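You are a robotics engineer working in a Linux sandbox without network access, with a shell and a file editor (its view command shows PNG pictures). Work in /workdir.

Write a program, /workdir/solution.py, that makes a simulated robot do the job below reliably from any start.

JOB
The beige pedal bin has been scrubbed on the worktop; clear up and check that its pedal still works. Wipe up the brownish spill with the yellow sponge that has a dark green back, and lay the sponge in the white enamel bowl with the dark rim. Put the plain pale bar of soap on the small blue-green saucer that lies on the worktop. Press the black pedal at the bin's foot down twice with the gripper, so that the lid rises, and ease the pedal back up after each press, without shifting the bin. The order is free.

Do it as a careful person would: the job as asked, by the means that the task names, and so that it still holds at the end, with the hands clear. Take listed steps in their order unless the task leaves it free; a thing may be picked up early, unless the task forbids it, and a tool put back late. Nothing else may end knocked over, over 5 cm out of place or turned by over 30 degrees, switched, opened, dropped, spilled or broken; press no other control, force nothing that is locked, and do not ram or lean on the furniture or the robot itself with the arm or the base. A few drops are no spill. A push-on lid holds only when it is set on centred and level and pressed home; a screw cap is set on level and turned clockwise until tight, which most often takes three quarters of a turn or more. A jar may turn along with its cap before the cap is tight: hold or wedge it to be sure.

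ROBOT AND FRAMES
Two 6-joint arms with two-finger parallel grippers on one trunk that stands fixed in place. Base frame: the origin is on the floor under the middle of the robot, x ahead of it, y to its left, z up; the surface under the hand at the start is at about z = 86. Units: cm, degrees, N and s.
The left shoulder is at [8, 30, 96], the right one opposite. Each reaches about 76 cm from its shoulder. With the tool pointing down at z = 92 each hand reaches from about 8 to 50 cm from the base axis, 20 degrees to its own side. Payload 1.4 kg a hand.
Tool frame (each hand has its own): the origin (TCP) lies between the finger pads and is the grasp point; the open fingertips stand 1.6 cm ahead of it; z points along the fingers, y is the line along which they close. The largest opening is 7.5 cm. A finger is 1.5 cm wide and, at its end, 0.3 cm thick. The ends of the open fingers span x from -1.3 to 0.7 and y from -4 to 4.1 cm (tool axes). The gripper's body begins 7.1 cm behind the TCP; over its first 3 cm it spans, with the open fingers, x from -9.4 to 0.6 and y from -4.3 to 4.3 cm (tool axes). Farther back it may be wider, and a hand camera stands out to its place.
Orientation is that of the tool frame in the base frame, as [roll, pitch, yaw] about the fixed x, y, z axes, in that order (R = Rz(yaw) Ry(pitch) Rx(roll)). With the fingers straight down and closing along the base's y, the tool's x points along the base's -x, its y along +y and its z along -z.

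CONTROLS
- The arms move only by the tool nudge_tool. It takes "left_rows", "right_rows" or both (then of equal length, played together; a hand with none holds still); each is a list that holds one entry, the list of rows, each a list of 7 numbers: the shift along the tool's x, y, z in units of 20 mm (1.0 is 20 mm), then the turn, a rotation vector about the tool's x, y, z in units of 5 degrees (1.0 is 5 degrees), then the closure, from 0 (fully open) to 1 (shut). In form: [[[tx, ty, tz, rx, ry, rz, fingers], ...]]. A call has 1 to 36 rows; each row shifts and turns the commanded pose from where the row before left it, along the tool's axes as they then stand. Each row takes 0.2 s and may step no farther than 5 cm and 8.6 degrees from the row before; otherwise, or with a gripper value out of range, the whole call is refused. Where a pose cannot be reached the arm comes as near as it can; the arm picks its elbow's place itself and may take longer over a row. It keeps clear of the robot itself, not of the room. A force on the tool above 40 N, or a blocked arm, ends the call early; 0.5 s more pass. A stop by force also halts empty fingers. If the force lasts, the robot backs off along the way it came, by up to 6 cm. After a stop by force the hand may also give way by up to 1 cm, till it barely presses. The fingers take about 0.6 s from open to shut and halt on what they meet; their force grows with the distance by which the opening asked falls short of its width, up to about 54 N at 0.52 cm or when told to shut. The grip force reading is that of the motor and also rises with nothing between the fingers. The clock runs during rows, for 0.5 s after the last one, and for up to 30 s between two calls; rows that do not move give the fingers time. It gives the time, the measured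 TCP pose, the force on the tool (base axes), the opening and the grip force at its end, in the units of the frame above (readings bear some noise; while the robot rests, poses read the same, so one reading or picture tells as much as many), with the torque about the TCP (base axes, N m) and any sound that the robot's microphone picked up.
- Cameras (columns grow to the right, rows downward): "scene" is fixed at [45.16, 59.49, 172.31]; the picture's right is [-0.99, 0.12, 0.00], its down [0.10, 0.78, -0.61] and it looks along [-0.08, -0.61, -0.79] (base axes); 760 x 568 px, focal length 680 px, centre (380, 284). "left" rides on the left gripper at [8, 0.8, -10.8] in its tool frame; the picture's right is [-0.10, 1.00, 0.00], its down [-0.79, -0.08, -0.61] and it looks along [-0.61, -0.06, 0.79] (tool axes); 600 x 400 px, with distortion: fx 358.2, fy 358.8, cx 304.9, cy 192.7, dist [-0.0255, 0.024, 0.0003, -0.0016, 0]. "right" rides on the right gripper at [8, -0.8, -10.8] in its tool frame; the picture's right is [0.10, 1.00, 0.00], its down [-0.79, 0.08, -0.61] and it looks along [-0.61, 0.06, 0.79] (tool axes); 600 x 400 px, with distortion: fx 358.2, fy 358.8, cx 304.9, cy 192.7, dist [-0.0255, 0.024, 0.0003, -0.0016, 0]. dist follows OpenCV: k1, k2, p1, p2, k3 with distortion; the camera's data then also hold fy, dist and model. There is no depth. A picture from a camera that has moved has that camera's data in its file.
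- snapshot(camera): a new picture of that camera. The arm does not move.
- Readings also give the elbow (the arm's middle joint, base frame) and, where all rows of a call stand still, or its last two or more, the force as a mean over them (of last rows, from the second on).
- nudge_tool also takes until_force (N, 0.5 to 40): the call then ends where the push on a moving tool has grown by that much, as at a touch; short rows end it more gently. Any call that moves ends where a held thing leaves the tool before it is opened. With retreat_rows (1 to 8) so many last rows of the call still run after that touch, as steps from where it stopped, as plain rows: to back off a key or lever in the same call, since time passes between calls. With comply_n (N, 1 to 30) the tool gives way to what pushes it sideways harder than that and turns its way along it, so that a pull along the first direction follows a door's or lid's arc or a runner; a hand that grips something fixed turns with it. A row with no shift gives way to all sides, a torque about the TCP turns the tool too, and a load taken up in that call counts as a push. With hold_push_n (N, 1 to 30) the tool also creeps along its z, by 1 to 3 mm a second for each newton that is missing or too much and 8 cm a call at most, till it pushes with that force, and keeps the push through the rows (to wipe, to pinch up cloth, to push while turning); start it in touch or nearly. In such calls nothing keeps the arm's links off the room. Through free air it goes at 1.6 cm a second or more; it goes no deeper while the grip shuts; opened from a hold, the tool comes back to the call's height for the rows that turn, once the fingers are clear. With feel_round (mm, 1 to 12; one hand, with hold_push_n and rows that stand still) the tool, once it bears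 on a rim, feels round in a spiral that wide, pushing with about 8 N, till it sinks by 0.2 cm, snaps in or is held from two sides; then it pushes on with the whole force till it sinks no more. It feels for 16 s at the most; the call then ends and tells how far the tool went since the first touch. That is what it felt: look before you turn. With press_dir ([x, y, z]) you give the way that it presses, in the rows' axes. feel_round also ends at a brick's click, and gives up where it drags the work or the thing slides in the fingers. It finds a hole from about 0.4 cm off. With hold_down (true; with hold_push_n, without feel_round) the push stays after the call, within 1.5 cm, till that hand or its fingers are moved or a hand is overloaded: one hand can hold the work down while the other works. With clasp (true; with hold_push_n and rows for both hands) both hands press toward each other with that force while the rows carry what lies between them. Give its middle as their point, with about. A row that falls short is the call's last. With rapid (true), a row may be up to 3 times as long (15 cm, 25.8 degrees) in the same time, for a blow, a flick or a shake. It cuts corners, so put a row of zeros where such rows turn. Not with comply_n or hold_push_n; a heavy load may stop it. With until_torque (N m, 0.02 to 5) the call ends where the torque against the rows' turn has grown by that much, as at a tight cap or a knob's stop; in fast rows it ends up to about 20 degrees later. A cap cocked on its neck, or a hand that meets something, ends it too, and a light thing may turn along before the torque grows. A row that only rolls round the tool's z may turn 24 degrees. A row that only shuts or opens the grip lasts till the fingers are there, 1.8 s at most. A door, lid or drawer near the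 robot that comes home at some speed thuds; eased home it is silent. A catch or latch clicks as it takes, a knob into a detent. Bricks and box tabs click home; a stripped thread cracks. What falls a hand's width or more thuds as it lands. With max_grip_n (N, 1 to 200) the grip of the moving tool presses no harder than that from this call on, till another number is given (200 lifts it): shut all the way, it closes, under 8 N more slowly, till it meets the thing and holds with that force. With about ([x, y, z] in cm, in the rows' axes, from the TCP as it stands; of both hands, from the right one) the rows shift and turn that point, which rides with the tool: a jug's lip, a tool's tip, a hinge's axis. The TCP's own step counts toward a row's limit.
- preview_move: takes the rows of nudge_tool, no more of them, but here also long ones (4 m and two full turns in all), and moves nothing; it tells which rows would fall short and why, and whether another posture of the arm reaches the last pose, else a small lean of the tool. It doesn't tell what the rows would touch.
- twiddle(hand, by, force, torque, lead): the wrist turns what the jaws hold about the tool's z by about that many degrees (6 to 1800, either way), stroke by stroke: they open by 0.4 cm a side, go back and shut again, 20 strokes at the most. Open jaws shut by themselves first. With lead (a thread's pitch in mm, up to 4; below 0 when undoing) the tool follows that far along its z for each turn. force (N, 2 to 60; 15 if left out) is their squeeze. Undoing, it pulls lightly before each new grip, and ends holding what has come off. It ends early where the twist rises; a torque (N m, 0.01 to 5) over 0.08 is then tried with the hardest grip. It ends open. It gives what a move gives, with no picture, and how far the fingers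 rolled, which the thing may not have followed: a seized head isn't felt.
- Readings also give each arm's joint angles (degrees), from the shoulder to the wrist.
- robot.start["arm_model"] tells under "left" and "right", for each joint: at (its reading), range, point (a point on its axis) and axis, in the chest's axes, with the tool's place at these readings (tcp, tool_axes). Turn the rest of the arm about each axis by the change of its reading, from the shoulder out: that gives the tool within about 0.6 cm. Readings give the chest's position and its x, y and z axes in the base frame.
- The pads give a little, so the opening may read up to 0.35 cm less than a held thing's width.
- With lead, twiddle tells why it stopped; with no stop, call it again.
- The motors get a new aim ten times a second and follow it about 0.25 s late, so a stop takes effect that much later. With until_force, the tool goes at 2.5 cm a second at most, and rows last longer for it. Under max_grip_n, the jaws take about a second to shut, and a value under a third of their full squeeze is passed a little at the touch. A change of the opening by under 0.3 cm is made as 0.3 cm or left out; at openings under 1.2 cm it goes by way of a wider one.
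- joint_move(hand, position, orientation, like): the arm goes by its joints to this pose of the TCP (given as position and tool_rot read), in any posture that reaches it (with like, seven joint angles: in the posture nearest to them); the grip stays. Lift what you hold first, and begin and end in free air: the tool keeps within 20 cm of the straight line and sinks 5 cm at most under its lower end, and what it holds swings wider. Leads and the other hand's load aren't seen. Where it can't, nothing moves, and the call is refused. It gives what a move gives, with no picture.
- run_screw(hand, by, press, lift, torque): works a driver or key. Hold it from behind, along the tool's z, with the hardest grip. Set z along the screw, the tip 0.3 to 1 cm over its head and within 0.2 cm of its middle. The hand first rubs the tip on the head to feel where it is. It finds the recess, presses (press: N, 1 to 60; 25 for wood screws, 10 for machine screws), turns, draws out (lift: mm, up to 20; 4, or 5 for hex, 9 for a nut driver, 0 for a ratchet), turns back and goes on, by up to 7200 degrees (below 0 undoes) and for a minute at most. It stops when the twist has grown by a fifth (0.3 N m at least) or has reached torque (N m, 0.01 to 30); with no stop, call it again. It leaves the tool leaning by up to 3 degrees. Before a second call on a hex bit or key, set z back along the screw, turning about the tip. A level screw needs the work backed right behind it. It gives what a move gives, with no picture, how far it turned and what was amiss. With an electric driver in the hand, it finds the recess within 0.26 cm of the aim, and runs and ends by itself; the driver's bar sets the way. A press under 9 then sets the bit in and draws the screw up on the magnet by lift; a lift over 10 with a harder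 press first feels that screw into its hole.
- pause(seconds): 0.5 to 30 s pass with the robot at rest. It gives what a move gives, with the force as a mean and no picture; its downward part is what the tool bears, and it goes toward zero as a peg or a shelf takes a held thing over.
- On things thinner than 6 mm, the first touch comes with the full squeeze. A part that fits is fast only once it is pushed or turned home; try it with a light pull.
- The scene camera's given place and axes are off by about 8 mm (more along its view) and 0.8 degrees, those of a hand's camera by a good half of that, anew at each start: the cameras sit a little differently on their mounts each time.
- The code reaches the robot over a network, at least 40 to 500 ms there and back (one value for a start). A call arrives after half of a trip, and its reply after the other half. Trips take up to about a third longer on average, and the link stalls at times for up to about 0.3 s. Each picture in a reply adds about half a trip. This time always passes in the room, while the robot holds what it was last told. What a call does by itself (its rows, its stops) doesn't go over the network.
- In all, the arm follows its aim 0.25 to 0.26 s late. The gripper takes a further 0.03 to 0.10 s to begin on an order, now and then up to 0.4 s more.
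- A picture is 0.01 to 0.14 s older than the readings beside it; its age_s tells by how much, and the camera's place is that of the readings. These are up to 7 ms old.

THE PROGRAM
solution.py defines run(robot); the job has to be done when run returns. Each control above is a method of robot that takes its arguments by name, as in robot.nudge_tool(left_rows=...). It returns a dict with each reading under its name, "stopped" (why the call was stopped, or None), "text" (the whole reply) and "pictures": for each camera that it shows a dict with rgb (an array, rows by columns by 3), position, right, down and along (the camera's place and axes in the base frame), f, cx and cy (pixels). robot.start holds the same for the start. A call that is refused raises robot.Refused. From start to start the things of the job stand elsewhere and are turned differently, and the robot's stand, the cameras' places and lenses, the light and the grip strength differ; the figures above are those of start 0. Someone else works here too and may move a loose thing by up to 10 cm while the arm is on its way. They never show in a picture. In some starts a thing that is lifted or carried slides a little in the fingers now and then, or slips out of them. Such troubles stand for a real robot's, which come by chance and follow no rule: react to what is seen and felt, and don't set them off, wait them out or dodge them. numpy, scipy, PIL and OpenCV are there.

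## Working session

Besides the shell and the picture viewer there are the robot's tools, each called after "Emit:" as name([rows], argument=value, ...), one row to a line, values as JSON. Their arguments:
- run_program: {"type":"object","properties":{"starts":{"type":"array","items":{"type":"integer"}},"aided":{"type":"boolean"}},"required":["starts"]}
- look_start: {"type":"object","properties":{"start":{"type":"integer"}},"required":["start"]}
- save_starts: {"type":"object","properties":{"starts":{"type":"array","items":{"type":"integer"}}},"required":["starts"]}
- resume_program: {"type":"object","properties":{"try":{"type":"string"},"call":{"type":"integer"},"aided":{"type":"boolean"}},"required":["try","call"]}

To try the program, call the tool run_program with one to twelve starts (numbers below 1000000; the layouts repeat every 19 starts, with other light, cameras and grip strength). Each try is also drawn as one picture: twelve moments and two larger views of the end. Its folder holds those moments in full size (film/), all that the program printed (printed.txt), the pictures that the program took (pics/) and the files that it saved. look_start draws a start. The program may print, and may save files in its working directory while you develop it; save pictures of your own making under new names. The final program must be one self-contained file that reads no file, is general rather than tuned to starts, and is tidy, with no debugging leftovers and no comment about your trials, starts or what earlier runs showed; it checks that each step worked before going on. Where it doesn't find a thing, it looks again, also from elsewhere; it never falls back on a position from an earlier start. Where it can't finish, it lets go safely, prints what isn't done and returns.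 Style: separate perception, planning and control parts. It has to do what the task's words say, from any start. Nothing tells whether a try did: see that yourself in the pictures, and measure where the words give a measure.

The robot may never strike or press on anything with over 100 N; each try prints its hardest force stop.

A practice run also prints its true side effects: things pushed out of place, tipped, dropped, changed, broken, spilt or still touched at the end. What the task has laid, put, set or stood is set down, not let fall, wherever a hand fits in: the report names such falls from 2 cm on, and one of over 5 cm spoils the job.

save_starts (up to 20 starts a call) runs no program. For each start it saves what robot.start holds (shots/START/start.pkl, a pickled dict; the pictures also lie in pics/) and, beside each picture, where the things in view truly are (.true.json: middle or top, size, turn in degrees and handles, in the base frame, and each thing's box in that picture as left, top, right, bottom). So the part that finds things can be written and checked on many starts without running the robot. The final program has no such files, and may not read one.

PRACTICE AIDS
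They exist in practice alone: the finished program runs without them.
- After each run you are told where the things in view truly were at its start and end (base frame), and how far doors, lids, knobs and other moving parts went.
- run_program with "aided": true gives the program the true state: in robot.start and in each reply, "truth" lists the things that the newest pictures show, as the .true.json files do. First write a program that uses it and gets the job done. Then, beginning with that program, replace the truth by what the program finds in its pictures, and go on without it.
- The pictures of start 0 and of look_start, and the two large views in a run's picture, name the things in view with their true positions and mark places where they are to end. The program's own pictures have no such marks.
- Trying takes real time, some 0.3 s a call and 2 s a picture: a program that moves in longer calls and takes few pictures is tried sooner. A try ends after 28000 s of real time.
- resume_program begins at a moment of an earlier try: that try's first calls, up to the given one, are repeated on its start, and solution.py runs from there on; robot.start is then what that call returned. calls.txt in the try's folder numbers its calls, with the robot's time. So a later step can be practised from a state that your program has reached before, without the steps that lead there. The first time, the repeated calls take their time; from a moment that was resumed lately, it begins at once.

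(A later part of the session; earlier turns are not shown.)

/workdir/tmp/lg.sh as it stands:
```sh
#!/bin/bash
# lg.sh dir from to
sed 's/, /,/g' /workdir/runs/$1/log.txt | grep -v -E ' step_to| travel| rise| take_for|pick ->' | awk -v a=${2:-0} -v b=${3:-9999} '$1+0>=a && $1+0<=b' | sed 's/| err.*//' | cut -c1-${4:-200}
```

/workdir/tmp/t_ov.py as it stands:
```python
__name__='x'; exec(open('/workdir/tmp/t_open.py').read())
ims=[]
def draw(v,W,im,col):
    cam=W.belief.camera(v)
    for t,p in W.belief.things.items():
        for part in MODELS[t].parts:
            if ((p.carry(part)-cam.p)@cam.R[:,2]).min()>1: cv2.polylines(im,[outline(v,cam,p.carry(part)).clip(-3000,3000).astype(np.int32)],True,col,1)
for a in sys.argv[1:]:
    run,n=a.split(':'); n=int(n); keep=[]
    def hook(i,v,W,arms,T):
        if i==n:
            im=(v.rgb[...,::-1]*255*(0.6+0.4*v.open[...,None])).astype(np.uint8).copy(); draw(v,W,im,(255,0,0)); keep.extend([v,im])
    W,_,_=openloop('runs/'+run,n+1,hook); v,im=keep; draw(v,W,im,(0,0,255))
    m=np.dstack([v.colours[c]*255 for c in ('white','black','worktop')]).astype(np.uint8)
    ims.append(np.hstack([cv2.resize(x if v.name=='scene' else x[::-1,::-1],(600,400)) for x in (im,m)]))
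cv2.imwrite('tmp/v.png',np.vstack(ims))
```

Emit:
run_program(starts=[77,60,83,65,68,88,89,90,92,93,94,78], aided=true)

```text
start 77: the program ran to its end; ended at 316 s after 160 calls; force stops 0; side effects: olive soap bar was let fall 4 cm into its place; picture: runs/034_start77/film.png
truly, at the start (base frame, cm): sponge middle [45.8, -20.3, 87.6]; corn basin middle [71.3, -12.1, 88.8], turned -145.0 degrees; olive soap bar middle [47.5, 15.6, 87.7], turned -50.0 degrees; saucer middle [64.9, 11.6, 86.6], turned 152.0 degrees; pedal middle [50.0, 35.0, 89.9], turned to -0.0 degrees (shut 0.0, open 6.0); garlic middle [50.0, -35.0, 88.1], turned -90.0 degrees; utensil drawer middle [50.4, 43.7, 70.8], slid to 0.0 (shut 0.0, open 35.1); towel drawer middle [50.5, -4.4, 70.9], slid to 0.0 (shut 0.0, open 35.1); pedal bin middle [65.0, 35.0, 103.2], turned -90.0 degrees
truly, at the end (base frame, cm): sponge middle [70.8, -11.9, 88.6]; corn basin middle [70.7, -12.1, 88.8], turned -152.0 degrees; olive soap bar middle [62.3, 12.6, 88.8], turned -18.0 degrees; saucer middle [64.9, 11.6, 86.6], turned 152.0 degrees; pedal middle [50.0, 35.0, 89.9], turned to -0.0 degrees (shut 0.0, open 6.0); garlic middle [50.0, -35.0, 88.1], turned -90.0 degrees
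truly, parts that move: pedal turns from 0 (shut) to 6 (open) degrees: -0 at the start, -0 to 6.5 on the way, -0 at the end; utensil drawer slides from 0 (shut) to 351 (open) mm: 0 at the start, 0 to 0 on the way, 0 at the end; towel drawer slides from 0 (shut) to 351 (open) mm: 0 at the start, 0 to 0 on the way, 0 at the end; pedal bin lid turns from 0 (shut) to 94 (open) degrees: -0 at the start, -0 to 29.5 on the way, -0 at the end
MODE [('drop', 1, 1.0)]
Not done: putting the soap on the saucer (no hand can take the soap for this).
cpu 20 heard ['click', 'thud', 'click', 'thud'] [' 74.6 TROUBLE the soap slipped out of the fingers', ' 82.2 TROUBLE no hand can take the soap for this', ' 85.9 TROUBLE no hand can take the soap for this', ' 89.5 TROUBLE no hand can take the soap for this', ' 93.2 TROUBLE no hand can take the soap for this', ' 96.7 TROUBLE no hand can take the soap for this']

start 60: the program ran to its end; ended at 329 s after 176 calls; force stops 0; side effects: none; picture: runs/034_start60/film.png
truly, at the start (base frame, cm): sponge middle [38.7, -20.5, 87.6]; corn basin middle [79.0, -24.7, 88.8], turned 128.0 degrees; olive soap bar middle [47.9, -5.1, 87.7], turned -118.0 degrees; saucer middle [61.3, -4.3, 86.6], turned 86.0 degrees; pedal middle [55.0, 20.0, 89.9], turned to -0.0 degrees (shut 0.0, open 6.0); garlic middle [55.0, -50.0, 88.1], turned -90.0 degrees; towel drawer middle [55.5, -19.4, 70.9], slid to 0.0 (shut 0.0, open 35.1); utensil drawer middle [55.4, 28.7, 70.8], slid to 0.0 (shut 0.0, open 35.1); odds drawer middle [55.5, -65.0, 70.8], slid to 0.0 (shut 0.0, open 35.1)
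truly, at the end (base frame, cm): sponge middle [75.8, -24.2, 88.6]; corn basin middle [76.1, -24.6, 88.8], turned 123.0 degrees; olive soap bar middle [61.3, -3.8, 88.8], turned -154.0 degrees; saucer middle [61.3, -4.3, 86.6], turned 86.0 degrees; pedal middle [55.0, 20.0, 89.9], turned to -0.0 degrees (shut 0.0, open 6.0); garlic middle [55.0, -50.0, 88.1], turned -90.0 degrees
truly, parts that move: pedal turns from 0 (shut) to 6 (open) degrees: -0 at the start, -0 to 6.5 on the way, -0 at the end; towel drawer slides from 0 (shut) to 351 (open) mm: 0 at the start, 0 to 0 on the way, 0 at the end; utensil drawer slides from 0 (shut) to 351 (open) mm: 0 at the start, 0 to 0 on the way, 0 at the end; odds drawer slides from 0 (shut) to 351 (open) mm: 0 at the start, 0 to 0 on the way, 0 at the end; pedal bin lid turns from 0 (shut) to 94 (open) degrees: -0 at the start, -0 to 22.3 on the way, 20.4 at the end
MODE [('drop', 2, 0.6)]
cpu 14 heard ['click', 'click', 'thud'] ['109.1 TROUBLE the sponge slipped out of the fingers']

start 83: the program ran to its end; ended at 289 s after 156 calls; force stops 0; side effects: sponge was dropped, not set down; sponge was let fall 7 cm into its place; picture: runs/034_start83/film.png
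truly, at the start (base frame, cm): sponge middle [40.3, -25.1, 87.6]; corn basin middle [74.0, -18.3, 88.8], turned -83.0 degrees; olive soap bar middle [39.3, 0.3, 87.7], turned -49.0 degrees; saucer middle [65.9, 3.1, 86.6], turned -107.0 degrees; pedal middle [55.0, 30.0, 89.9], turned to -0.0 degrees (shut 0.0, open 6.0); utensil drawer middle [55.4, 38.7, 70.8], slid to 0.0 (shut 0.0, open 35.1); garlic middle [55.0, -40.0, 88.1], turned -90.0 degrees; pedal bin middle [70.0, 30.0, 103.2], turned -90.0 degrees; towel drawer middle [55.5, -9.4, 70.9], slid to 0.0 (shut 0.0, open 35.1); odds drawer middle [55.5, -55.0, 70.8], slid to 0.0 (shut 0.0, open 35.1)
truly, at the end (base frame, cm): sponge middle [70.5, -18.3, 90.6]; corn basin middle [74.0, -18.3, 88.8], turned -83.0 degrees; olive soap bar middle [65.6, 3.0, 88.8], turned -24.0 degrees; saucer middle [65.9, 3.1, 86.6], turned -107.0 degrees; pedal middle [55.0, 30.0, 89.9], turned to -0.0 degrees (shut 0.0, open 6.0); garlic middle [55.0, -40.0, 88.1], turned -90.0 degrees
truly, parts that move: pedal turns from 0 (shut) to 6 (open) degrees: -0 at the start, -0 to 6.5 on the way, -0 at the end; utensil drawer slides from 0 (shut) to 351 (open) mm: 0 at the start, 0 to 0 on the way, 0 at the end; towel drawer slides from 0 (shut) to 351 (open) mm: 0 at the start, 0 to 0 on the way, 0 at the end; odds drawer slides from 0 (shut) to 351 (open) mm: 0 at the start, 0 to 0 on the way, 0 at the end; pedal bin lid turns from 0 (shut) to 94 (open) degrees: -0 at the start, -0 to 27 on the way, 26.6 at the end
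MODE [('drop', 3, 1.0)]
cpu 14 heard ['click', 'thud', 'click', 'thud'] ['159.6 TROUBLE the sponge slipped out of the fingers']

start 65: the program ran to its end; ended at 307 s after 182 calls; force stops 0; side effects: none; picture: runs/034_start65/film.png
truly, at the start (base frame, cm): sponge middle [41.7, -38.8, 87.6]; corn basin middle [71.0, -35.8, 88.8], turned 62.0 degrees; olive soap bar middle [51.5, -6.0, 87.7], turned 64.0 degrees; saucer middle [69.1, -9.0, 86.6], turned 3.0 degrees; pedal middle [50.0, 15.0, 89.9], turned to -0.0 degrees (shut 0.0, open 6.0); utensil drawer middle [50.4, 23.7, 70.8], slid to 0.0 (shut 0.0, open 35.1); garlic middle [50.0, -55.0, 88.1], turned -90.0 degrees; pedal bin middle [65.0, 15.0, 103.2], turned -90.0 degrees; odds drawer middle [50.5, -70.0, 70.8], slid to 0.0 (shut 0.0, open 35.1); pedal bin lid middle [64.9, 15.0, 122.3], turned to -0.0 degrees (shut 0.0, open 94.0)
truly, at the end (base frame, cm): sponge middle [70.8, -35.5, 88.6]; corn basin middle [71.0, -35.8, 88.8], turned 63.0 degrees; olive soap bar middle [69.2, -8.7, 88.8], turned 19.0 degrees; saucer middle [69.1, -9.0, 86.6], turned 3.0 degrees; pedal middle [50.0, 15.0, 89.9], turned to -0.0 degrees (shut 0.0, open 6.0); garlic middle [50.0, -55.0, 88.1], turned -90.0 degrees
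truly, parts that move: pedal turns from 0 (shut) to 6 (open) degrees: -0 at the start, -0 to 6.5 on the way, -0 at the end; utensil drawer slides from 0 (shut) to 351 (open) mm: 0 at the start, 0 to 0 on the way, 0 at the end; odds drawer slides from 0 (shut) to 351 (open) mm: 0 at the start, 0 to 0 on the way, 0 at the end; pedal bin lid turns from 0 (shut) to 94 (open) degrees: -0 at the start, -0 to 23 on the way, 19 at the end; towel drawer slides from 0 (shut) to 351 (open) mm: 0 at the start, 0 to 0 on the way, 0 at the end
MODE [('regrip', 'sponge')]
cpu 13 heard ['click', 'thud', 'click', 'thud'] []

start 68: the program ran to its end; ended at 510 s after 318 calls; force stops 0; side effects: none; picture: runs/034_start68/film.png
truly, at the start (base frame, cm): sponge middle [42.1, -40.2, 87.6]; corn basin middle [73.2, -34.1, 88.8], turned 42.0 degrees; olive soap bar middle [38.7, -9.0, 87.7], turned -101.0 degrees; saucer middle [74.0, -6.7, 86.6], turned -113.0 degrees; pedal middle [55.0, 20.0, 89.9], turned to -0.0 degrees (shut 0.0, open 6.0); utensil drawer middle [55.4, 28.7, 70.8], slid to 0.0 (shut 0.0, open 35.1); garlic middle [55.0, -50.0, 88.1], turned -90.0 degrees; pedal bin middle [70.0, 20.0, 103.2], turned -90.0 degrees; odds drawer middle [55.5, -65.0, 70.8], slid to 0.0 (shut 0.0, open 35.1)
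truly, at the end (base frame, cm): sponge middle [72.6, -33.6, 88.7]; corn basin middle [73.2, -34.1, 88.8], turned 42.0 degrees; olive soap bar middle [72.9, -6.6, 88.8], turned -163.0 degrees; saucer middle [74.0, -6.7, 86.6], turned -113.0 degrees; pedal middle [55.0, 20.0, 89.9], turned to -0.0 degrees (shut 0.0, open 6.0); garlic middle [55.0, -50.0, 88.1], turned -90.0 degrees
truly, parts that move: pedal turns from 0 (shut) to 6 (open) degrees: -0 at the start, -0 to 6.5 on the way, -0 at the end; utensil drawer slides from 0 (shut) to 351 (open) mm: 0 at the start, 0 to 0 on the way, 0 at the end; odds drawer slides from 0 (shut) to 351 (open) mm: 0 at the start, 0 to 0 on the way, 0 at the end; pedal bin lid turns from 0 (shut) to 94 (open) degrees: -0 at the start, -0 to 32.6 on the way, -0 at the end; towel drawer slides from 0 (shut) to 351 (open) mm: 0 at the start, 0 to 0 on the way, 0 at the end
MODE [('drop', 1, 0.85)]
Not done: putting the soap on the saucer (found no saucer).
cpu 30 heard ['click', 'thud', 'click', 'thud'] [' 60.5 TROUBLE the soap slipped out of the fingers', "105.4 TROUBLE the soap isn't seen on the saucer", '159.2 TROUBLE found no saucer', '212.4 TROUBLE found no saucer', '265.9 TROUBLE found no saucer', '318.7 TROUBLE found no saucer']

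start 88: the program ran to its end; ended at 261 s after 153 calls; force stops 0; side effects: sponge was dropped, not set down; sponge was let fall 8 cm into its place; picture: runs/034_start88/film.png
truly, at the start (base frame, cm): sponge middle [45.6, -18.9, 87.6]; corn basin middle [65.3, -21.9, 88.8], turned 119.0 degrees; olive soap bar middle [45.0, 13.7, 87.7], turned -70.0 degrees; saucer middle [67.9, 8.2, 86.6], turned 178.0 degrees; pedal middle [50.0, 35.0, 89.9], turned to -0.0 degrees (shut 0.0, open 6.0); garlic middle [50.0, -35.0, 88.1], turned -90.0 degrees; odds drawer middle [50.5, -50.0, 70.8], slid to 0.0 (shut 0.0, open 35.1); utensil drawer middle [50.4, 43.7, 70.8], slid to 0.0 (shut 0.0, open 35.1); towel drawer middle [50.5, -4.4, 70.9], slid to 0.0 (shut 0.0, open 35.1); pedal bin middle [65.0, 35.0, 103.2], turned -90.0 degrees
truly, at the end (base frame, cm): sponge middle [63.9, -21.7, 89.0]; corn basin middle [65.3, -21.9, 88.8], turned 119.0 degrees; olive soap bar middle [67.6, 8.4, 88.8], turned -19.0 degrees; saucer middle [67.9, 8.2, 86.6], turned 178.0 degrees; pedal middle [50.0, 35.0, 89.9], turned to -0.0 degrees (shut 0.0, open 6.0); garlic middle [50.0, -35.0, 88.1], turned -90.0 degrees
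truly, parts that move: pedal turns from 0 (shut) to 6 (open) degrees: -0 at the start, -0 to 6.5 on the way, -0 at the end; odds drawer slides from 0 (shut) to 351 (open) mm: 0 at the start, 0 to 0 on the way, 0 at the end; utensil drawer slides from 0 (shut) to 351 (open) mm: 0 at the start, 0 to 0 on the way, 0 at the end; towel drawer slides from 0 (shut) to 351 (open) mm: 0 at the start, 0 to 0 on the way, 0 at the end; pedal bin lid turns from 0 (shut) to 94 (open) degrees: -0 at the start, -0 to 34.2 on the way, -0 at the end
MODE [('drop', 3, 1.0)]
cpu 12 heard ['click', 'thud', 'click', 'thud'] ['149.4 TROUBLE the sponge slipped out of the fingers']

start 89: the program ran to its end; ended at 281 s after 161 calls; force stops 0; side effects: soap was dropped, not set down; olive soap bar was let fall 5 cm into its place; picture: runs/034_start89/film.png
truly, at the start (base frame, cm): sponge middle [44.3, -33.3, 87.6]; corn basin middle [72.7, -16.1, 88.8], turned -133.0 degrees; olive soap bar middle [42.0, 3.0, 87.7], turned -73.0 degrees; saucer middle [61.4, 6.6, 86.6], turned -104.0 degrees; pedal middle [55.0, 30.0, 89.9], turned to -0.0 degrees (shut 0.0, open 6.0); utensil drawer middle [55.4, 38.7, 70.8], slid to 0.0 (shut 0.0, open 35.1); garlic middle [55.0, -40.0, 88.1], turned -90.0 degrees; odds drawer middle [55.5, -55.0, 70.8], slid to 0.0 (shut 0.0, open 35.1); pedal bin middle [70.0, 30.0, 103.2], turned -90.0 degrees
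truly, at the end (base frame, cm): sponge middle [72.5, -16.0, 88.6]; corn basin middle [72.6, -16.1, 88.8], turned -133.0 degrees; olive soap bar middle [58.7, 6.8, 88.8], turned -24.0 degrees; saucer middle [61.4, 6.6, 86.6], turned -104.0 degrees; pedal middle [55.0, 30.0, 89.9], turned to -0.0 degrees (shut 0.0, open 6.0)
truly, parts that move: pedal turns from 0 (shut) to 6 (open) degrees: -0 at the start, -0 to 6.5 on the way, -0 at the end; utensil drawer slides from 0 (shut) to 351 (open) mm: 0 at the start, 0 to 0 on the way, 0 at the end; odds drawer slides from 0 (shut) to 351 (open) mm: 0 at the start, 0 to 0 on the way, 0 at the end; pedal bin lid turns from 0 (shut) to 94 (open) degrees: -0 at the start, -0 to 33.7 on the way, -0 at the end; towel drawer slides from 0 (shut) to 351 (open) mm: 0 at the start, 0 to 0 on the way, 0 at the end
MODE [('drop', 1, 1.0)]
Not done: putting the soap on the saucer (no hand can take the soap for this).
cpu 20 heard ['click', 'thud', 'click', 'thud'] [' 65.2 TROUBLE the soap slipped out of the fingers', ' 71.5 TROUBLE no hand can take the soap for this', ' 74.8 TROUBLE no hand can take the soap for this', ' 78.0 TROUBLE no hand can take the soap for this', ' 81.2 TROUBLE no hand can take the soap for this', ' 84.4 TROUBLE no hand can take the soap for this']

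start 90: the program ran to its end; ended at 290 s after 168 calls; force stops 0; side effects: sponge was dropped, not set down; sponge was let fall 6 cm into its place; picture: runs/034_start90/film.png
truly, at the start (base frame, cm): sponge middle [42.3, -2.9, 87.6]; corn basin middle [70.2, -7.4, 88.8], turned 6.0 degrees; olive soap bar middle [46.9, 23.5, 87.7], turned 161.0 degrees; saucer middle [78.1, 24.5, 86.6], turned -49.0 degrees; pedal middle [55.0, 50.0, 89.9], turned to -0.0 degrees (shut 0.0, open 6.0); garlic middle [55.0, -20.0, 88.1], turned -90.0 degrees; odds drawer middle [55.5, -35.0, 70.8], slid to 0.0 (shut 0.0, open 35.1); towel drawer middle [55.5, 10.6, 70.9], slid to 0.0 (shut 0.0, open 35.1); pedal bin middle [70.0, 50.0, 103.2], turned -90.0 degrees; utensil drawer middle [55.4, 58.7, 70.8], slid to 0.0 (shut 0.0, open 35.1); amber glass coaster middle [83.0, -40.5, 87.2], turned -90.0 degrees
truly, at the end (base frame, cm): sponge middle [71.6, -7.6, 89.0]; corn basin middle [70.2, -7.4, 88.8], turned 6.0 degrees; olive soap bar middle [76.7, 24.9, 88.8], turned 175.0 degrees; saucer middle [78.1, 24.5, 86.6], turned -49.0 degrees; pedal middle [55.0, 50.0, 89.9], turned to -0.0 degrees (shut 0.0, open 6.0)
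truly, parts that move: pedal turns from 0 (shut) to 6 (open) degrees: -0 at the start, -0 to 6.5 on the way, -0 at the end; odds drawer slides from 0 (shut) to 351 (open) mm: 0 at the start, 0 to 0 on the way, 0 at the end; towel drawer slides from 0 (shut) to 351 (open) mm: 0 at the start, 0 to 0 on the way, 0 at the end; utensil drawer slides from 0 (shut) to 351 (open) mm: 0 at the start, 0 to 0 on the way, 0 at the end; pedal bin lid turns from 0 (shut) to 94 (open) degrees: -0 at the start, -0 to 35.6 on the way, -0 at the end
MODE [('drop', 3, 0.95)]
Not done: laying the sponge in the bowl (no hand can take the sponge for this).
cpu 20 heard ['click', 'click', 'thud'] ['148.1 TROUBLE the sponge slipped out of the fingers', '166.4 TROUBLE no hand can take the sponge for this', '170.4 TROUBLE no hand can take the sponge for this', '173.5 TROUBLE no hand can take the sponge for this', '176.5 TROUBLE no hand can take the sponge for this', '179.6 TROUBLE no hand can take the sponge for this']

start 92: the program ran to its end; ended at 332 s after 182 calls; force stops 0; side effects: none; picture: runs/034_start92/film.png
truly, at the start (base frame, cm): sponge middle [45.8, -31.3, 87.6]; corn basin middle [74.9, -26.8, 88.8], turned 173.0 degrees; olive soap bar middle [44.8, 6.2, 87.7], turned -90.0 degrees; saucer middle [59.5, 6.1, 86.6], turned -86.0 degrees; pedal middle [55.0, 30.0, 89.9], turned to -0.0 degrees (shut 0.0, open 6.0); utensil drawer middle [55.4, 38.7, 70.8], slid to 0.0 (shut 0.0, open 35.1); garlic middle [55.0, -40.0, 88.1], turned -90.0 degrees; odds drawer middle [55.5, -55.0, 70.8], slid to 0.0 (shut 0.0, open 35.1); pedal bin middle [70.0, 30.0, 103.2], turned -90.0 degrees
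truly, at the end (base frame, cm): sponge middle [74.9, -26.4, 88.6]; corn basin middle [74.7, -26.6, 88.8], turned 174.0 degrees; olive soap bar middle [59.8, 6.1, 88.8], turned -25.0 degrees; saucer middle [59.5, 6.1, 86.6], turned -87.0 degrees; pedal middle [55.0, 30.0, 89.9], turned to -0.0 degrees (shut 0.0, open 6.0); garlic middle [55.0, -40.0, 88.1], turned -90.0 degrees
truly, parts that move: pedal turns from 0 (shut) to 6 (open) degrees: -0 at the start, -0 to 6.5 on the way, -0 at the end; utensil drawer slides from 0 (shut) to 351 (open) mm: 0 at the start, 0 to 0 on the way, 0 at the end; odds drawer slides from 0 (shut) to 351 (open) mm: 0 at the start, 0 to 0 on the way, 0 at the end; pedal bin lid turns from 0 (shut) to 94 (open) degrees: -0 at the start, -0 to 31 on the way, -0 at the end; towel drawer slides from 0 (shut) to 351 (open) mm: 0 at the start, 0 to 0 on the way, 0 at the end
MODE [('drop', 2, 1.0)]
cpu 15 heard ['click', 'thud', 'click', 'thud'] ['116.2 TROUBLE the sponge slipped out of the fingers']

start 93: the program ran to its end; ended at 335 s after 177 calls; force stops 0; side effects: none; picture: runs/034_start93/film.png
truly, at the start (base frame, cm): sponge middle [49.9, -28.5, 87.6]; corn basin middle [69.3, -27.2, 88.8], turned -74.0 degrees; olive soap bar middle [50.8, 4.5, 87.7], turned -5.0 degrees; saucer middle [67.4, 4.1, 86.6], turned 171.0 degrees; pedal middle [55.0, 30.0, 89.9], turned to -0.0 degrees (shut 0.0, open 6.0); utensil drawer middle [55.4, 38.7, 70.8], slid to 0.0 (shut 0.0, open 35.1); garlic middle [55.0, -40.0, 88.1], turned -90.0 degrees; odds drawer middle [55.5, -55.0, 70.8], slid to 0.0 (shut 0.0, open 35.1); pedal bin middle [70.0, 30.0, 103.2], turned -90.0 degrees
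truly, at the end (base frame, cm): sponge middle [69.2, -27.0, 88.6]; corn basin middle [69.3, -27.2, 88.8], turned -74.0 degrees; olive soap bar middle [68.3, 4.0, 88.8], turned -23.0 degrees; saucer middle [67.6, 4.1, 86.6], turned 171.0 degrees; pedal middle [55.0, 30.0, 89.9], turned to -0.0 degrees (shut 0.0, open 6.0); garlic middle [55.0, -40.0, 88.1], turned -90.0 degrees
truly, parts that move: pedal turns from 0 (shut) to 6 (open) degrees: -0 at the start, -0 to 6.5 on the way, -0 at the end; utensil drawer slides from 0 (shut) to 351 (open) mm: 0 at the start, 0 to 0 on the way, 0 at the end; odds drawer slides from 0 (shut) to 351 (open) mm: 0 at the start, 0 to 0 on the way, 0 at the end; pedal bin lid turns from 0 (shut) to 94 (open) degrees: -0 at the start, -0 to 22.2 on the way, 19.4 at the end; towel drawer slides from 0 (shut) to 351 (open) mm: 0 at the start, 0 to 0 on the way, 0 at the end
MODE [('drop', 1, 0.95)]
cpu 15 heard ['click', 'thud', 'click', 'thud'] [' 73.0 TROUBLE the soap slipped out of the fingers']

start 94: the program ran to its end; ended at 382 s after 199 calls; force stops 0; side effects: none; picture: runs/034_start94/film.png
truly, at the start (base frame, cm): sponge middle [52.0, -24.8, 87.6]; corn basin middle [72.0, -22.8, 88.8], turned 18.0 degrees; olive soap bar middle [43.6, 9.4, 87.7], turned 49.0 degrees; saucer middle [62.0, 4.5, 86.6], turned -89.0 degrees; pedal middle [55.0, 30.0, 89.9], turned to -0.0 degrees (shut 0.0, open 6.0); garlic middle [55.0, -40.0, 88.1], turned -90.0 degrees; utensil drawer middle [55.4, 38.7, 70.8], slid to 0.0 (shut 0.0, open 35.1); pedal bin middle [70.0, 30.0, 103.2], turned -90.0 degrees; towel drawer middle [55.5, -9.4, 70.9], slid to 0.0 (shut 0.0, open 35.1); odds drawer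 middle [55.5, -55.0, 70.8], slid to 0.0 (shut 0.0, open 35.1)
truly, at the end (base frame, cm): sponge middle [53.1, -18.8, 87.6]; corn basin middle [72.0, -22.8, 88.8], turned 18.0 degrees; olive soap bar middle [61.7, 4.9, 88.8], turned -24.0 degrees; saucer middle [62.0, 4.5, 86.6], turned -90.0 degrees; pedal middle [55.0, 30.0, 89.9], turned to -0.0 degrees (shut 0.0, open 6.0); garlic middle [55.0, -40.0, 88.1], turned -90.0 degrees
truly, parts that move: pedal turns from 0 (shut) to 6 (open) degrees: -0 at the start, -0 to 6.5 on the way, -0 at the end; utensil drawer slides from 0 (shut) to 351 (open) mm: 0 at the start, 0 to 0 on the way, 0 at the end; towel drawer slides from 0 (shut) to 351 (open) mm: 0 at the start, 0 to 0 on the way, 0 at the end; odds drawer slides from 0 (shut) to 351 (open) mm: 0 at the start, 0 to 0 on the way, 0 at the end; pedal bin lid turns from 0 (shut) to 94 (open) degrees: -0 at the start, -0 to 33.5 on the way, -0 at the end
MODE [('drop', 3, 0.9)]
Not done: laying the sponge in the bowl (no hand can take the sponge for this).
cpu 27 heard ['click', 'thud', 'click', 'thud'] ['162.8 TROUBLE the sponge slipped out of the fingers', '244.3 TROUBLE no hand can take the sponge for this', '248.6 TROUBLE no hand can take the sponge for this', '252.0 TROUBLE no hand can take the sponge for this', '255.5 TROUBLE no hand can take the sponge for this', '258.9 TROUBLE no hand can take the sponge for this']

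start 78: the program ran to its end; ended at 284 s after 175 calls; force stops 0; side effects: none; picture: runs/034_start78/film.png
truly, at the start (base frame, cm): sponge middle [46.6, -23.4, 87.6]; corn basin middle [79.0, -17.4, 88.8], turned 89.0 degrees; olive soap bar middle [50.4, 8.1, 87.7], turned -119.0 degrees; saucer middle [65.4, 3.5, 86.6], turned 79.0 degrees; pedal middle [55.0, 30.0, 89.9], turned to -0.0 degrees (shut 0.0, open 6.0); garlic middle [55.0, -40.0, 88.1], turned -90.0 degrees; towel drawer middle [55.5, -9.4, 70.9], slid to 0.0 (shut 0.0, open 35.1); odds drawer middle [55.5, -55.0, 70.8], slid to 0.0 (shut 0.0, open 35.1); utensil drawer middle [55.4, 38.7, 70.8], slid to 0.0 (shut 0.0, open 35.1)
truly, at the end (base frame, cm): sponge middle [77.3, -17.8, 88.8]; corn basin middle [78.2, -17.7, 88.8], turned 89.0 degrees; olive soap bar middle [65.1, 4.0, 88.8], turned -151.0 degrees; saucer middle [65.4, 3.5, 86.6], turned 79.0 degrees; pedal middle [55.0, 30.0, 89.9], turned to -0.0 degrees (shut 0.0, open 6.0); garlic middle [55.0, -40.0, 88.1], turned -90.0 degrees
truly, parts that move: pedal turns from 0 (shut) to 6 (open) degrees: -0 at the start, -0 to 6.5 on the way, -0 at the end; towel drawer slides from 0 (shut) to 351 (open) mm: 0 at the start, 0 to 0 on the way, 0 at the end; odds drawer slides from 0 (shut) to 351 (open) mm: 0 at the start, 0 to 0 on the way, 0 at the end; utensil drawer slides from 0 (shut) to 351 (open) mm: 0 at the start, 0 to 0 on the way, 0 at the end; pedal bin lid turns from 0 (shut) to 94 (open) degrees: -0 at the start, -0 to 28.9 on the way, -0 at the end
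MODE [('drop', 2, 0.3)]
cpu 14 heard ['click', 'thud', 'click', 'thud'] [' 92.3 TROUBLE the sponge slipped out of the fingers']
```

```bash
cd /workdir; tmp/lg.sh 034_start68 55 112 220 | grep -v '^ *[0-9.]*   #'; echo; tmp/lg.sh 034_start94 155 250 220 | grep -v '^ *[0-9.]*   #'; echo;  tmp/lg.sh 034_start77 70 86 220; echo;  tmp/lg.sh 034_start89 62 75 220
```

```text
 60.5 TROUBLE the soap slipped out of the fingers
 60.5 recover
 62.1 let_go right
 66.8 #40 look right []  
 66.8 put_soap_on_saucer
 66.8 find soap saucer
 66.8 #41 look scene ['bowl','saucer','soap','sponge'] bowl[73.2,-34.3,86.0,0.4] saucer[73.9,-6.6,86.0,-0.5] soap[63.1,-6.7,86.2,30.7] sponge[42.2,-40.5,86.0,99.1] 
 66.8 lay soap saucer
 66.8 line_up right Grasp(hold=Hold(thing='soap',hand='right',tilt=52,offset=1.2),bearing=30.719997331739762,lean=0)
 69.7 #43 look right ['saucer','soap'] saucer[74.0,-6.6,86.0,-0.3] soap[63.1,-7.1,86.6,30.3] 
 72.4 #46 look right ['saucer','soap'] saucer[74.1,-6.5,86.0,0.1] soap[63.2,-7.0,86.6,31.2] 
 73.4 #48 look right ['saucer','soap'] saucer[74.1,-6.5,86.0,0.2] soap[63.3,-7.0,86.6,31.1] 
 73.4 line_up -> True
 73.4 pick right Grasp(hold=Hold(thing='soap',hand='right',tilt=52,offset=1.2),bearing=30.719997331739762,lean=0)
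 80.1 locate_load slide 0.0 True
 80.1 #53 look right ['soap'] soap[63.3,-7.0,86.6,31.1] 
 80.1 #54 look scene ['bowl','saucer','sponge'] bowl[73.4,-34.2,86.0,0.4] saucer[74.1,-6.5,86.0,0.4] sponge[42.3,-40.4,86.0,99.1] 
 80.1 bring right [73.5,-6.8,87.6]b19t172 1.2
 82.7 locate_load slide 0.0 True
 82.7 #56 look right ['soap'] soap[63.3,-7.0,86.6,31.1] 
 82.7 #57 look scene ['bowl','sponge'] bowl[73.4,-34.2,86.0,0.5] sponge[42.3,-40.4,86.0,99.0] 
 82.7 lower right [73.5,-6.8,87.6]b19t172 1.2
 88.8 let_go right
 93.2 #66 look right ['soap'] soap[73.3,-6.7,88.2,19.3] 
 93.2 lay -> right
 93.2 look_toward . right
 95.9 #68 look right ['bowl','pedal','soap'] bowl[73.5,-34.2,86.0,0.3] pedal[55.1,20.2,86.0,0.4] soap[72.2,-6.9,87.5,18.3] 
 95.9 look_toward -> (. {'pedal','bowl','soap'})
 95.9 #69 look scene ['bowl','soap','sponge'] bowl[73.4,-34.2,86.0,0.4] soap[72.7,-6.8,87.2,17.9] sponge[42.3,-40.4,86.0,99.0] 
 95.9 look_toward . left
105.4 #72 look left ['pedal','soap','sponge'] pedal[55.0,20.2,86.0,0.3] soap[72.9,-6.5,87.0,18.0] sponge[42.3,-40.3,86.0,99.1] 
105.4 look_toward -> (. {'pedal','sponge','soap'})
105.4 TROUBLE the soap isn't seen on the saucer
105.4 recover
107.2 put_soap_on_saucer
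107.2 find soap saucer
107.2 #75 look scene ['bowl','pedal','soap','sponge'] bowl[73.5,-34.1,86.0,0.5] pedal[55.0,20.2,86.0,0.3] soap[72.9,-6.5,87.0,18.0] sponge[42.3,-40.3,86.0,99.0] 
107.2 survey

162.8 TROUBLE the sponge slipped out of the fingers
162.8 recover
164.7 let_go right
169.2 #95 look right ['bowl'] bowl[71.8,-24.3,86.0,1.9] 
169.2 put_sponge_in_bowl
169.2 find bowl
169.2 sponge_in_bowl right
169.2 look_toward . right
171.8 #97 look right ['bowl'] bowl[71.8,-24.3,86.0,1.9] 
171.8 look_toward -> (. {'bowl'})
171.8 sponge_in_bowl => False
171.8 #98 look scene ['bowl','pedal','saucer'] bowl[71.8,-24.3,86.0,1.9] pedal[55.9,28.9,86.0,-1.1] saucer[62.4,3.3,86.0,-6.3] 
171.8 sponge_in_bowl => False
171.8 look_toward . left
182.2 #101 look left ['bowl','saucer'] bowl[71.8,-24.3,86.0,1.8] saucer[62.4,3.3,86.0,-6.3] 
182.2 look_toward -> (. {'bowl','saucer'})
182.2 sponge_in_bowl => False
182.2 sponge_in_bowl -> False
182.2 find sponge
182.2 #102 look scene ['bowl','pedal','saucer'] bowl[71.8,-24.3,86.0,1.8] pedal[55.9,28.9,86.0,-1.1] saucer[62.4,3.3,86.0,-6.3] 
182.2 survey
188.7 #104 look scene ['bowl','pedal','saucer'] bowl[71.8,-24.3,86.0,1.9] pedal[55.9,28.9,86.0,-1.1] saucer[62.4,3.3,86.0,-6.3] 
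194.4 #106 look left ['bowl','saucer'] bowl[71.8,-24.3,86.0,1.9] saucer[62.4,3.3,86.0,-6.4] 
197.1 #108 look left ['pedal'] pedal[55.9,28.9,86.0,-1.1] 
200.1 #110 look left ['pedal'] pedal[56.0,28.9,86.0,-1.1] 
208.4 #113 look right ['pedal'] pedal[55.9,28.9,86.0,-1.1] 
211.2 #115 look right ['bowl','pedal'] bowl[71.8,-24.3,86.0,1.8] pedal[55.9,28.9,86.0,-1.1] 
214.2 #117 look right ['bowl'] bowl[71.8,-24.3,86.0,1.8] 
214.2 survey -> (. . . . . .)
214.2 survey -12
217.7 #119 look scene ['bowl','pedal','saucer'] bowl[71.8,-24.3,86.0,1.8] pedal[55.9,28.9,86.0,-1.1] saucer[62.4,3.3,86.0,-6.4] 
224.2 #121 look left ['sponge'] sponge[59.7,3.1,86.0,112.6] 
226.9 #123 look left ['bowl','pedal','saucer'] bowl[71.8,-24.3,86.0,1.8] pedal[55.9,28.9,86.0,-1.2] saucer[62.4,3.3,86.0,-6.4] 
229.7 #125 look left ['pedal'] pedal[55.9,28.9,86.0,-1.2] 
239.1 #128 look right ['pedal','sponge'] pedal[55.9,28.9,86.0,-1.2] sponge[59.4,3.6,86.7,115.8] 
241.6 #130 look right ['bowl','sponge'] bowl[71.8,-24.3,86.0,1.7] sponge[59.9,3.5,86.6,116.9] 
244.3 #132 look right ['bowl'] bowl[71.7,-24.3,86.0,1.8] 
244.3 survey -> (. . . . . .)
244.3 lay sponge bowl
244.3 TROUBLE no hand can take the sponge for this
244.3 recover
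248.6 put_sponge_in_bowl
248.6 find bowl
248.6 find sponge
248.6 lay sponge bowl
248.6 TROUBLE no hand can take the sponge for this
248.6 recover

 73.3   #35 l n6 [62.89,12.3,94.46] lag [0.06,0.25,-0.41] [0.1,0.4,-0.0] f [2.9,-2.1,0.6] gap 0.0 11.4 
 74.6   #36 l n2 [62.89,12.3,94.46] lag [0.06,0.25,-0.41] [0.1,0.4,-0.0] f [3.2,-0.9,1.1] gap 0.0 11.9 
 74.6 TROUBLE the soap slipped out of the fingers
 74.6 recover
 75.6   #37 joint_move left [62.89,12.3,94.46] [62.85,12.37,94.3] .01,0.0,95.99] chest axes: [[1.0,0.0,0.0],[0.0,1.0,0.0],[0.0,0.0,1.0]]
 75.6 let_go left
 77.5   #38 l n3 [62.88,12.32,94.41] lag [-0.01,0.02,-0.05] [0.1,-0.0,0.1] f [-0.7,0.1,-0.8] gap 7.44 0.1 
 80.3   #39 l n10 [60.19,13.18,100.62] lag [0.32,-0.07,-0.77] [0.1,0.3,-0.1] f [10.0,-3.2,2.7] gap 7.44 0.1 
 80.3 #40 look left ['bowl','saucer','soap'] bowl[71.9,-11.9,86.0,1.1] saucer[65.1,11.8,86.1,1.1] soap[65.7,12.0,85.7,-12.4] 
 82.2   #41 joint_move right [14.32,-53.04,101.11] [14.28,-52.94,101.03] .01,0.0,95.99] chest axes: [[1.0,0.0,0.0],[0.0,1.0,0.0],[0.0,0.0,1.0]]
 82.2 put_soap_on_saucer
 82.2 find soap saucer
 82.2 lay soap saucer
 82.2 TROUBLE no hand can take the soap for this
 82.2 recover
 84.9   #42 joint_move left [60.19,13.18,100.62] [60.16,13.21,100.48] .01,0.0,95.99] chest axes: [[1.0,0.0,0.0],[0.0,1.0,0.0],[0.0,0.0,1.0]]
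 85.9   #43 joint_move right [14.28,-52.94,101.03] [14.29,-52.94,101.04] .01,0.0,95.99] chest axes: [[1.0,0.0,0.0],[0.0,1.0,0.0],[0.0,0.0,1.0]]
 85.9 put_soap_on_saucer
 85.9 find soap saucer
 85.9 lay soap saucer
 85.9 TROUBLE no hand can take the soap for this
 85.9 recover

 64.2   #35 l n6 [59.22,6.7,95.25] lag [-0.14,-0.16,-0.31] [0.1,0.3,-0.2] f [5.0,-2.1,0.9] gap 0.0 44.0 
 65.2   #36 l n2 [59.22,6.71,95.25] lag [-0.14,-0.15,-0.31] [0.1,0.3,-0.2] f [4.3,-2.7,1.5] gap 0.0 44.7 
 65.2 TROUBLE the soap slipped out of the fingers
 65.2 recover
 66.0   #37 joint_move left [59.22,6.71,95.25] [59.11,6.69,95.03] 2,-0.01,96.01] chest axes: [[1.0,0.0,0.0],[0.0,1.0,0.0],[0.0,0.0,1.0]]
 66.0 let_go left
 67.6   #38 l n3 [59.18,6.65,95.53] lag [-0.04,-0.06,0.28] [-0.0,-0.1,-0.1] f [2.2,-0.8,2.1] gap 7.47 0.0 
 70.2   #39 l n10 [56.69,7.64,101.94] lag [0.15,-0.14,-0.55] [0.2,0.4,-0.1] f [9.0,-4.2,3.8] gap 7.47 0.0 
 70.2 #40 look left ['bowl','saucer','soap'] bowl[72.7,-15.3,86.0,-0.3] saucer[61.1,7.3,86.0,-2.3] soap[59.9,6.8,86.1,-22.3] 
 71.5   #41 joint_move right [14.15,-53.25,101.43] [14.11,-53.23,101.38] 2,-0.01,96.01] chest axes: [[1.0,0.0,0.0],[0.0,1.0,0.0],[0.0,0.0,1.0]]
 71.5 put_soap_on_saucer
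 71.5 find soap saucer
 71.5 lay soap saucer
 71.5 TROUBLE no hand can take the soap for this
 71.5 recover
 74.0   #42 joint_move left [56.69,7.64,101.94] [56.58,7.66,101.92] 2,-0.01,96.01] chest axes: [[1.0,0.0,0.0],[0.0,1.0,0.0],[0.0,0.0,1.0]]
 74.8   #43 joint_move right [14.11,-53.23,101.38] [14.11,-53.23,101.38] 2,-0.01,96.01] chest axes: [[1.0,0.0,0.0],[0.0,1.0,0.0],[0.0,0.0,1.0]]
 74.8 put_soap_on_saucer
 74.8 find soap saucer
 74.8 lay soap saucer
 74.8 TROUBLE no hand can take the soap for this
 74.8 recover
```

```bash
cd /workdir; export OMP_NUM_THREADS=1; python3 tmp/t_ov.py 034_start68:68 034_start68:69 034_start94:97 034_start94:98
```

```text
(no output)
```

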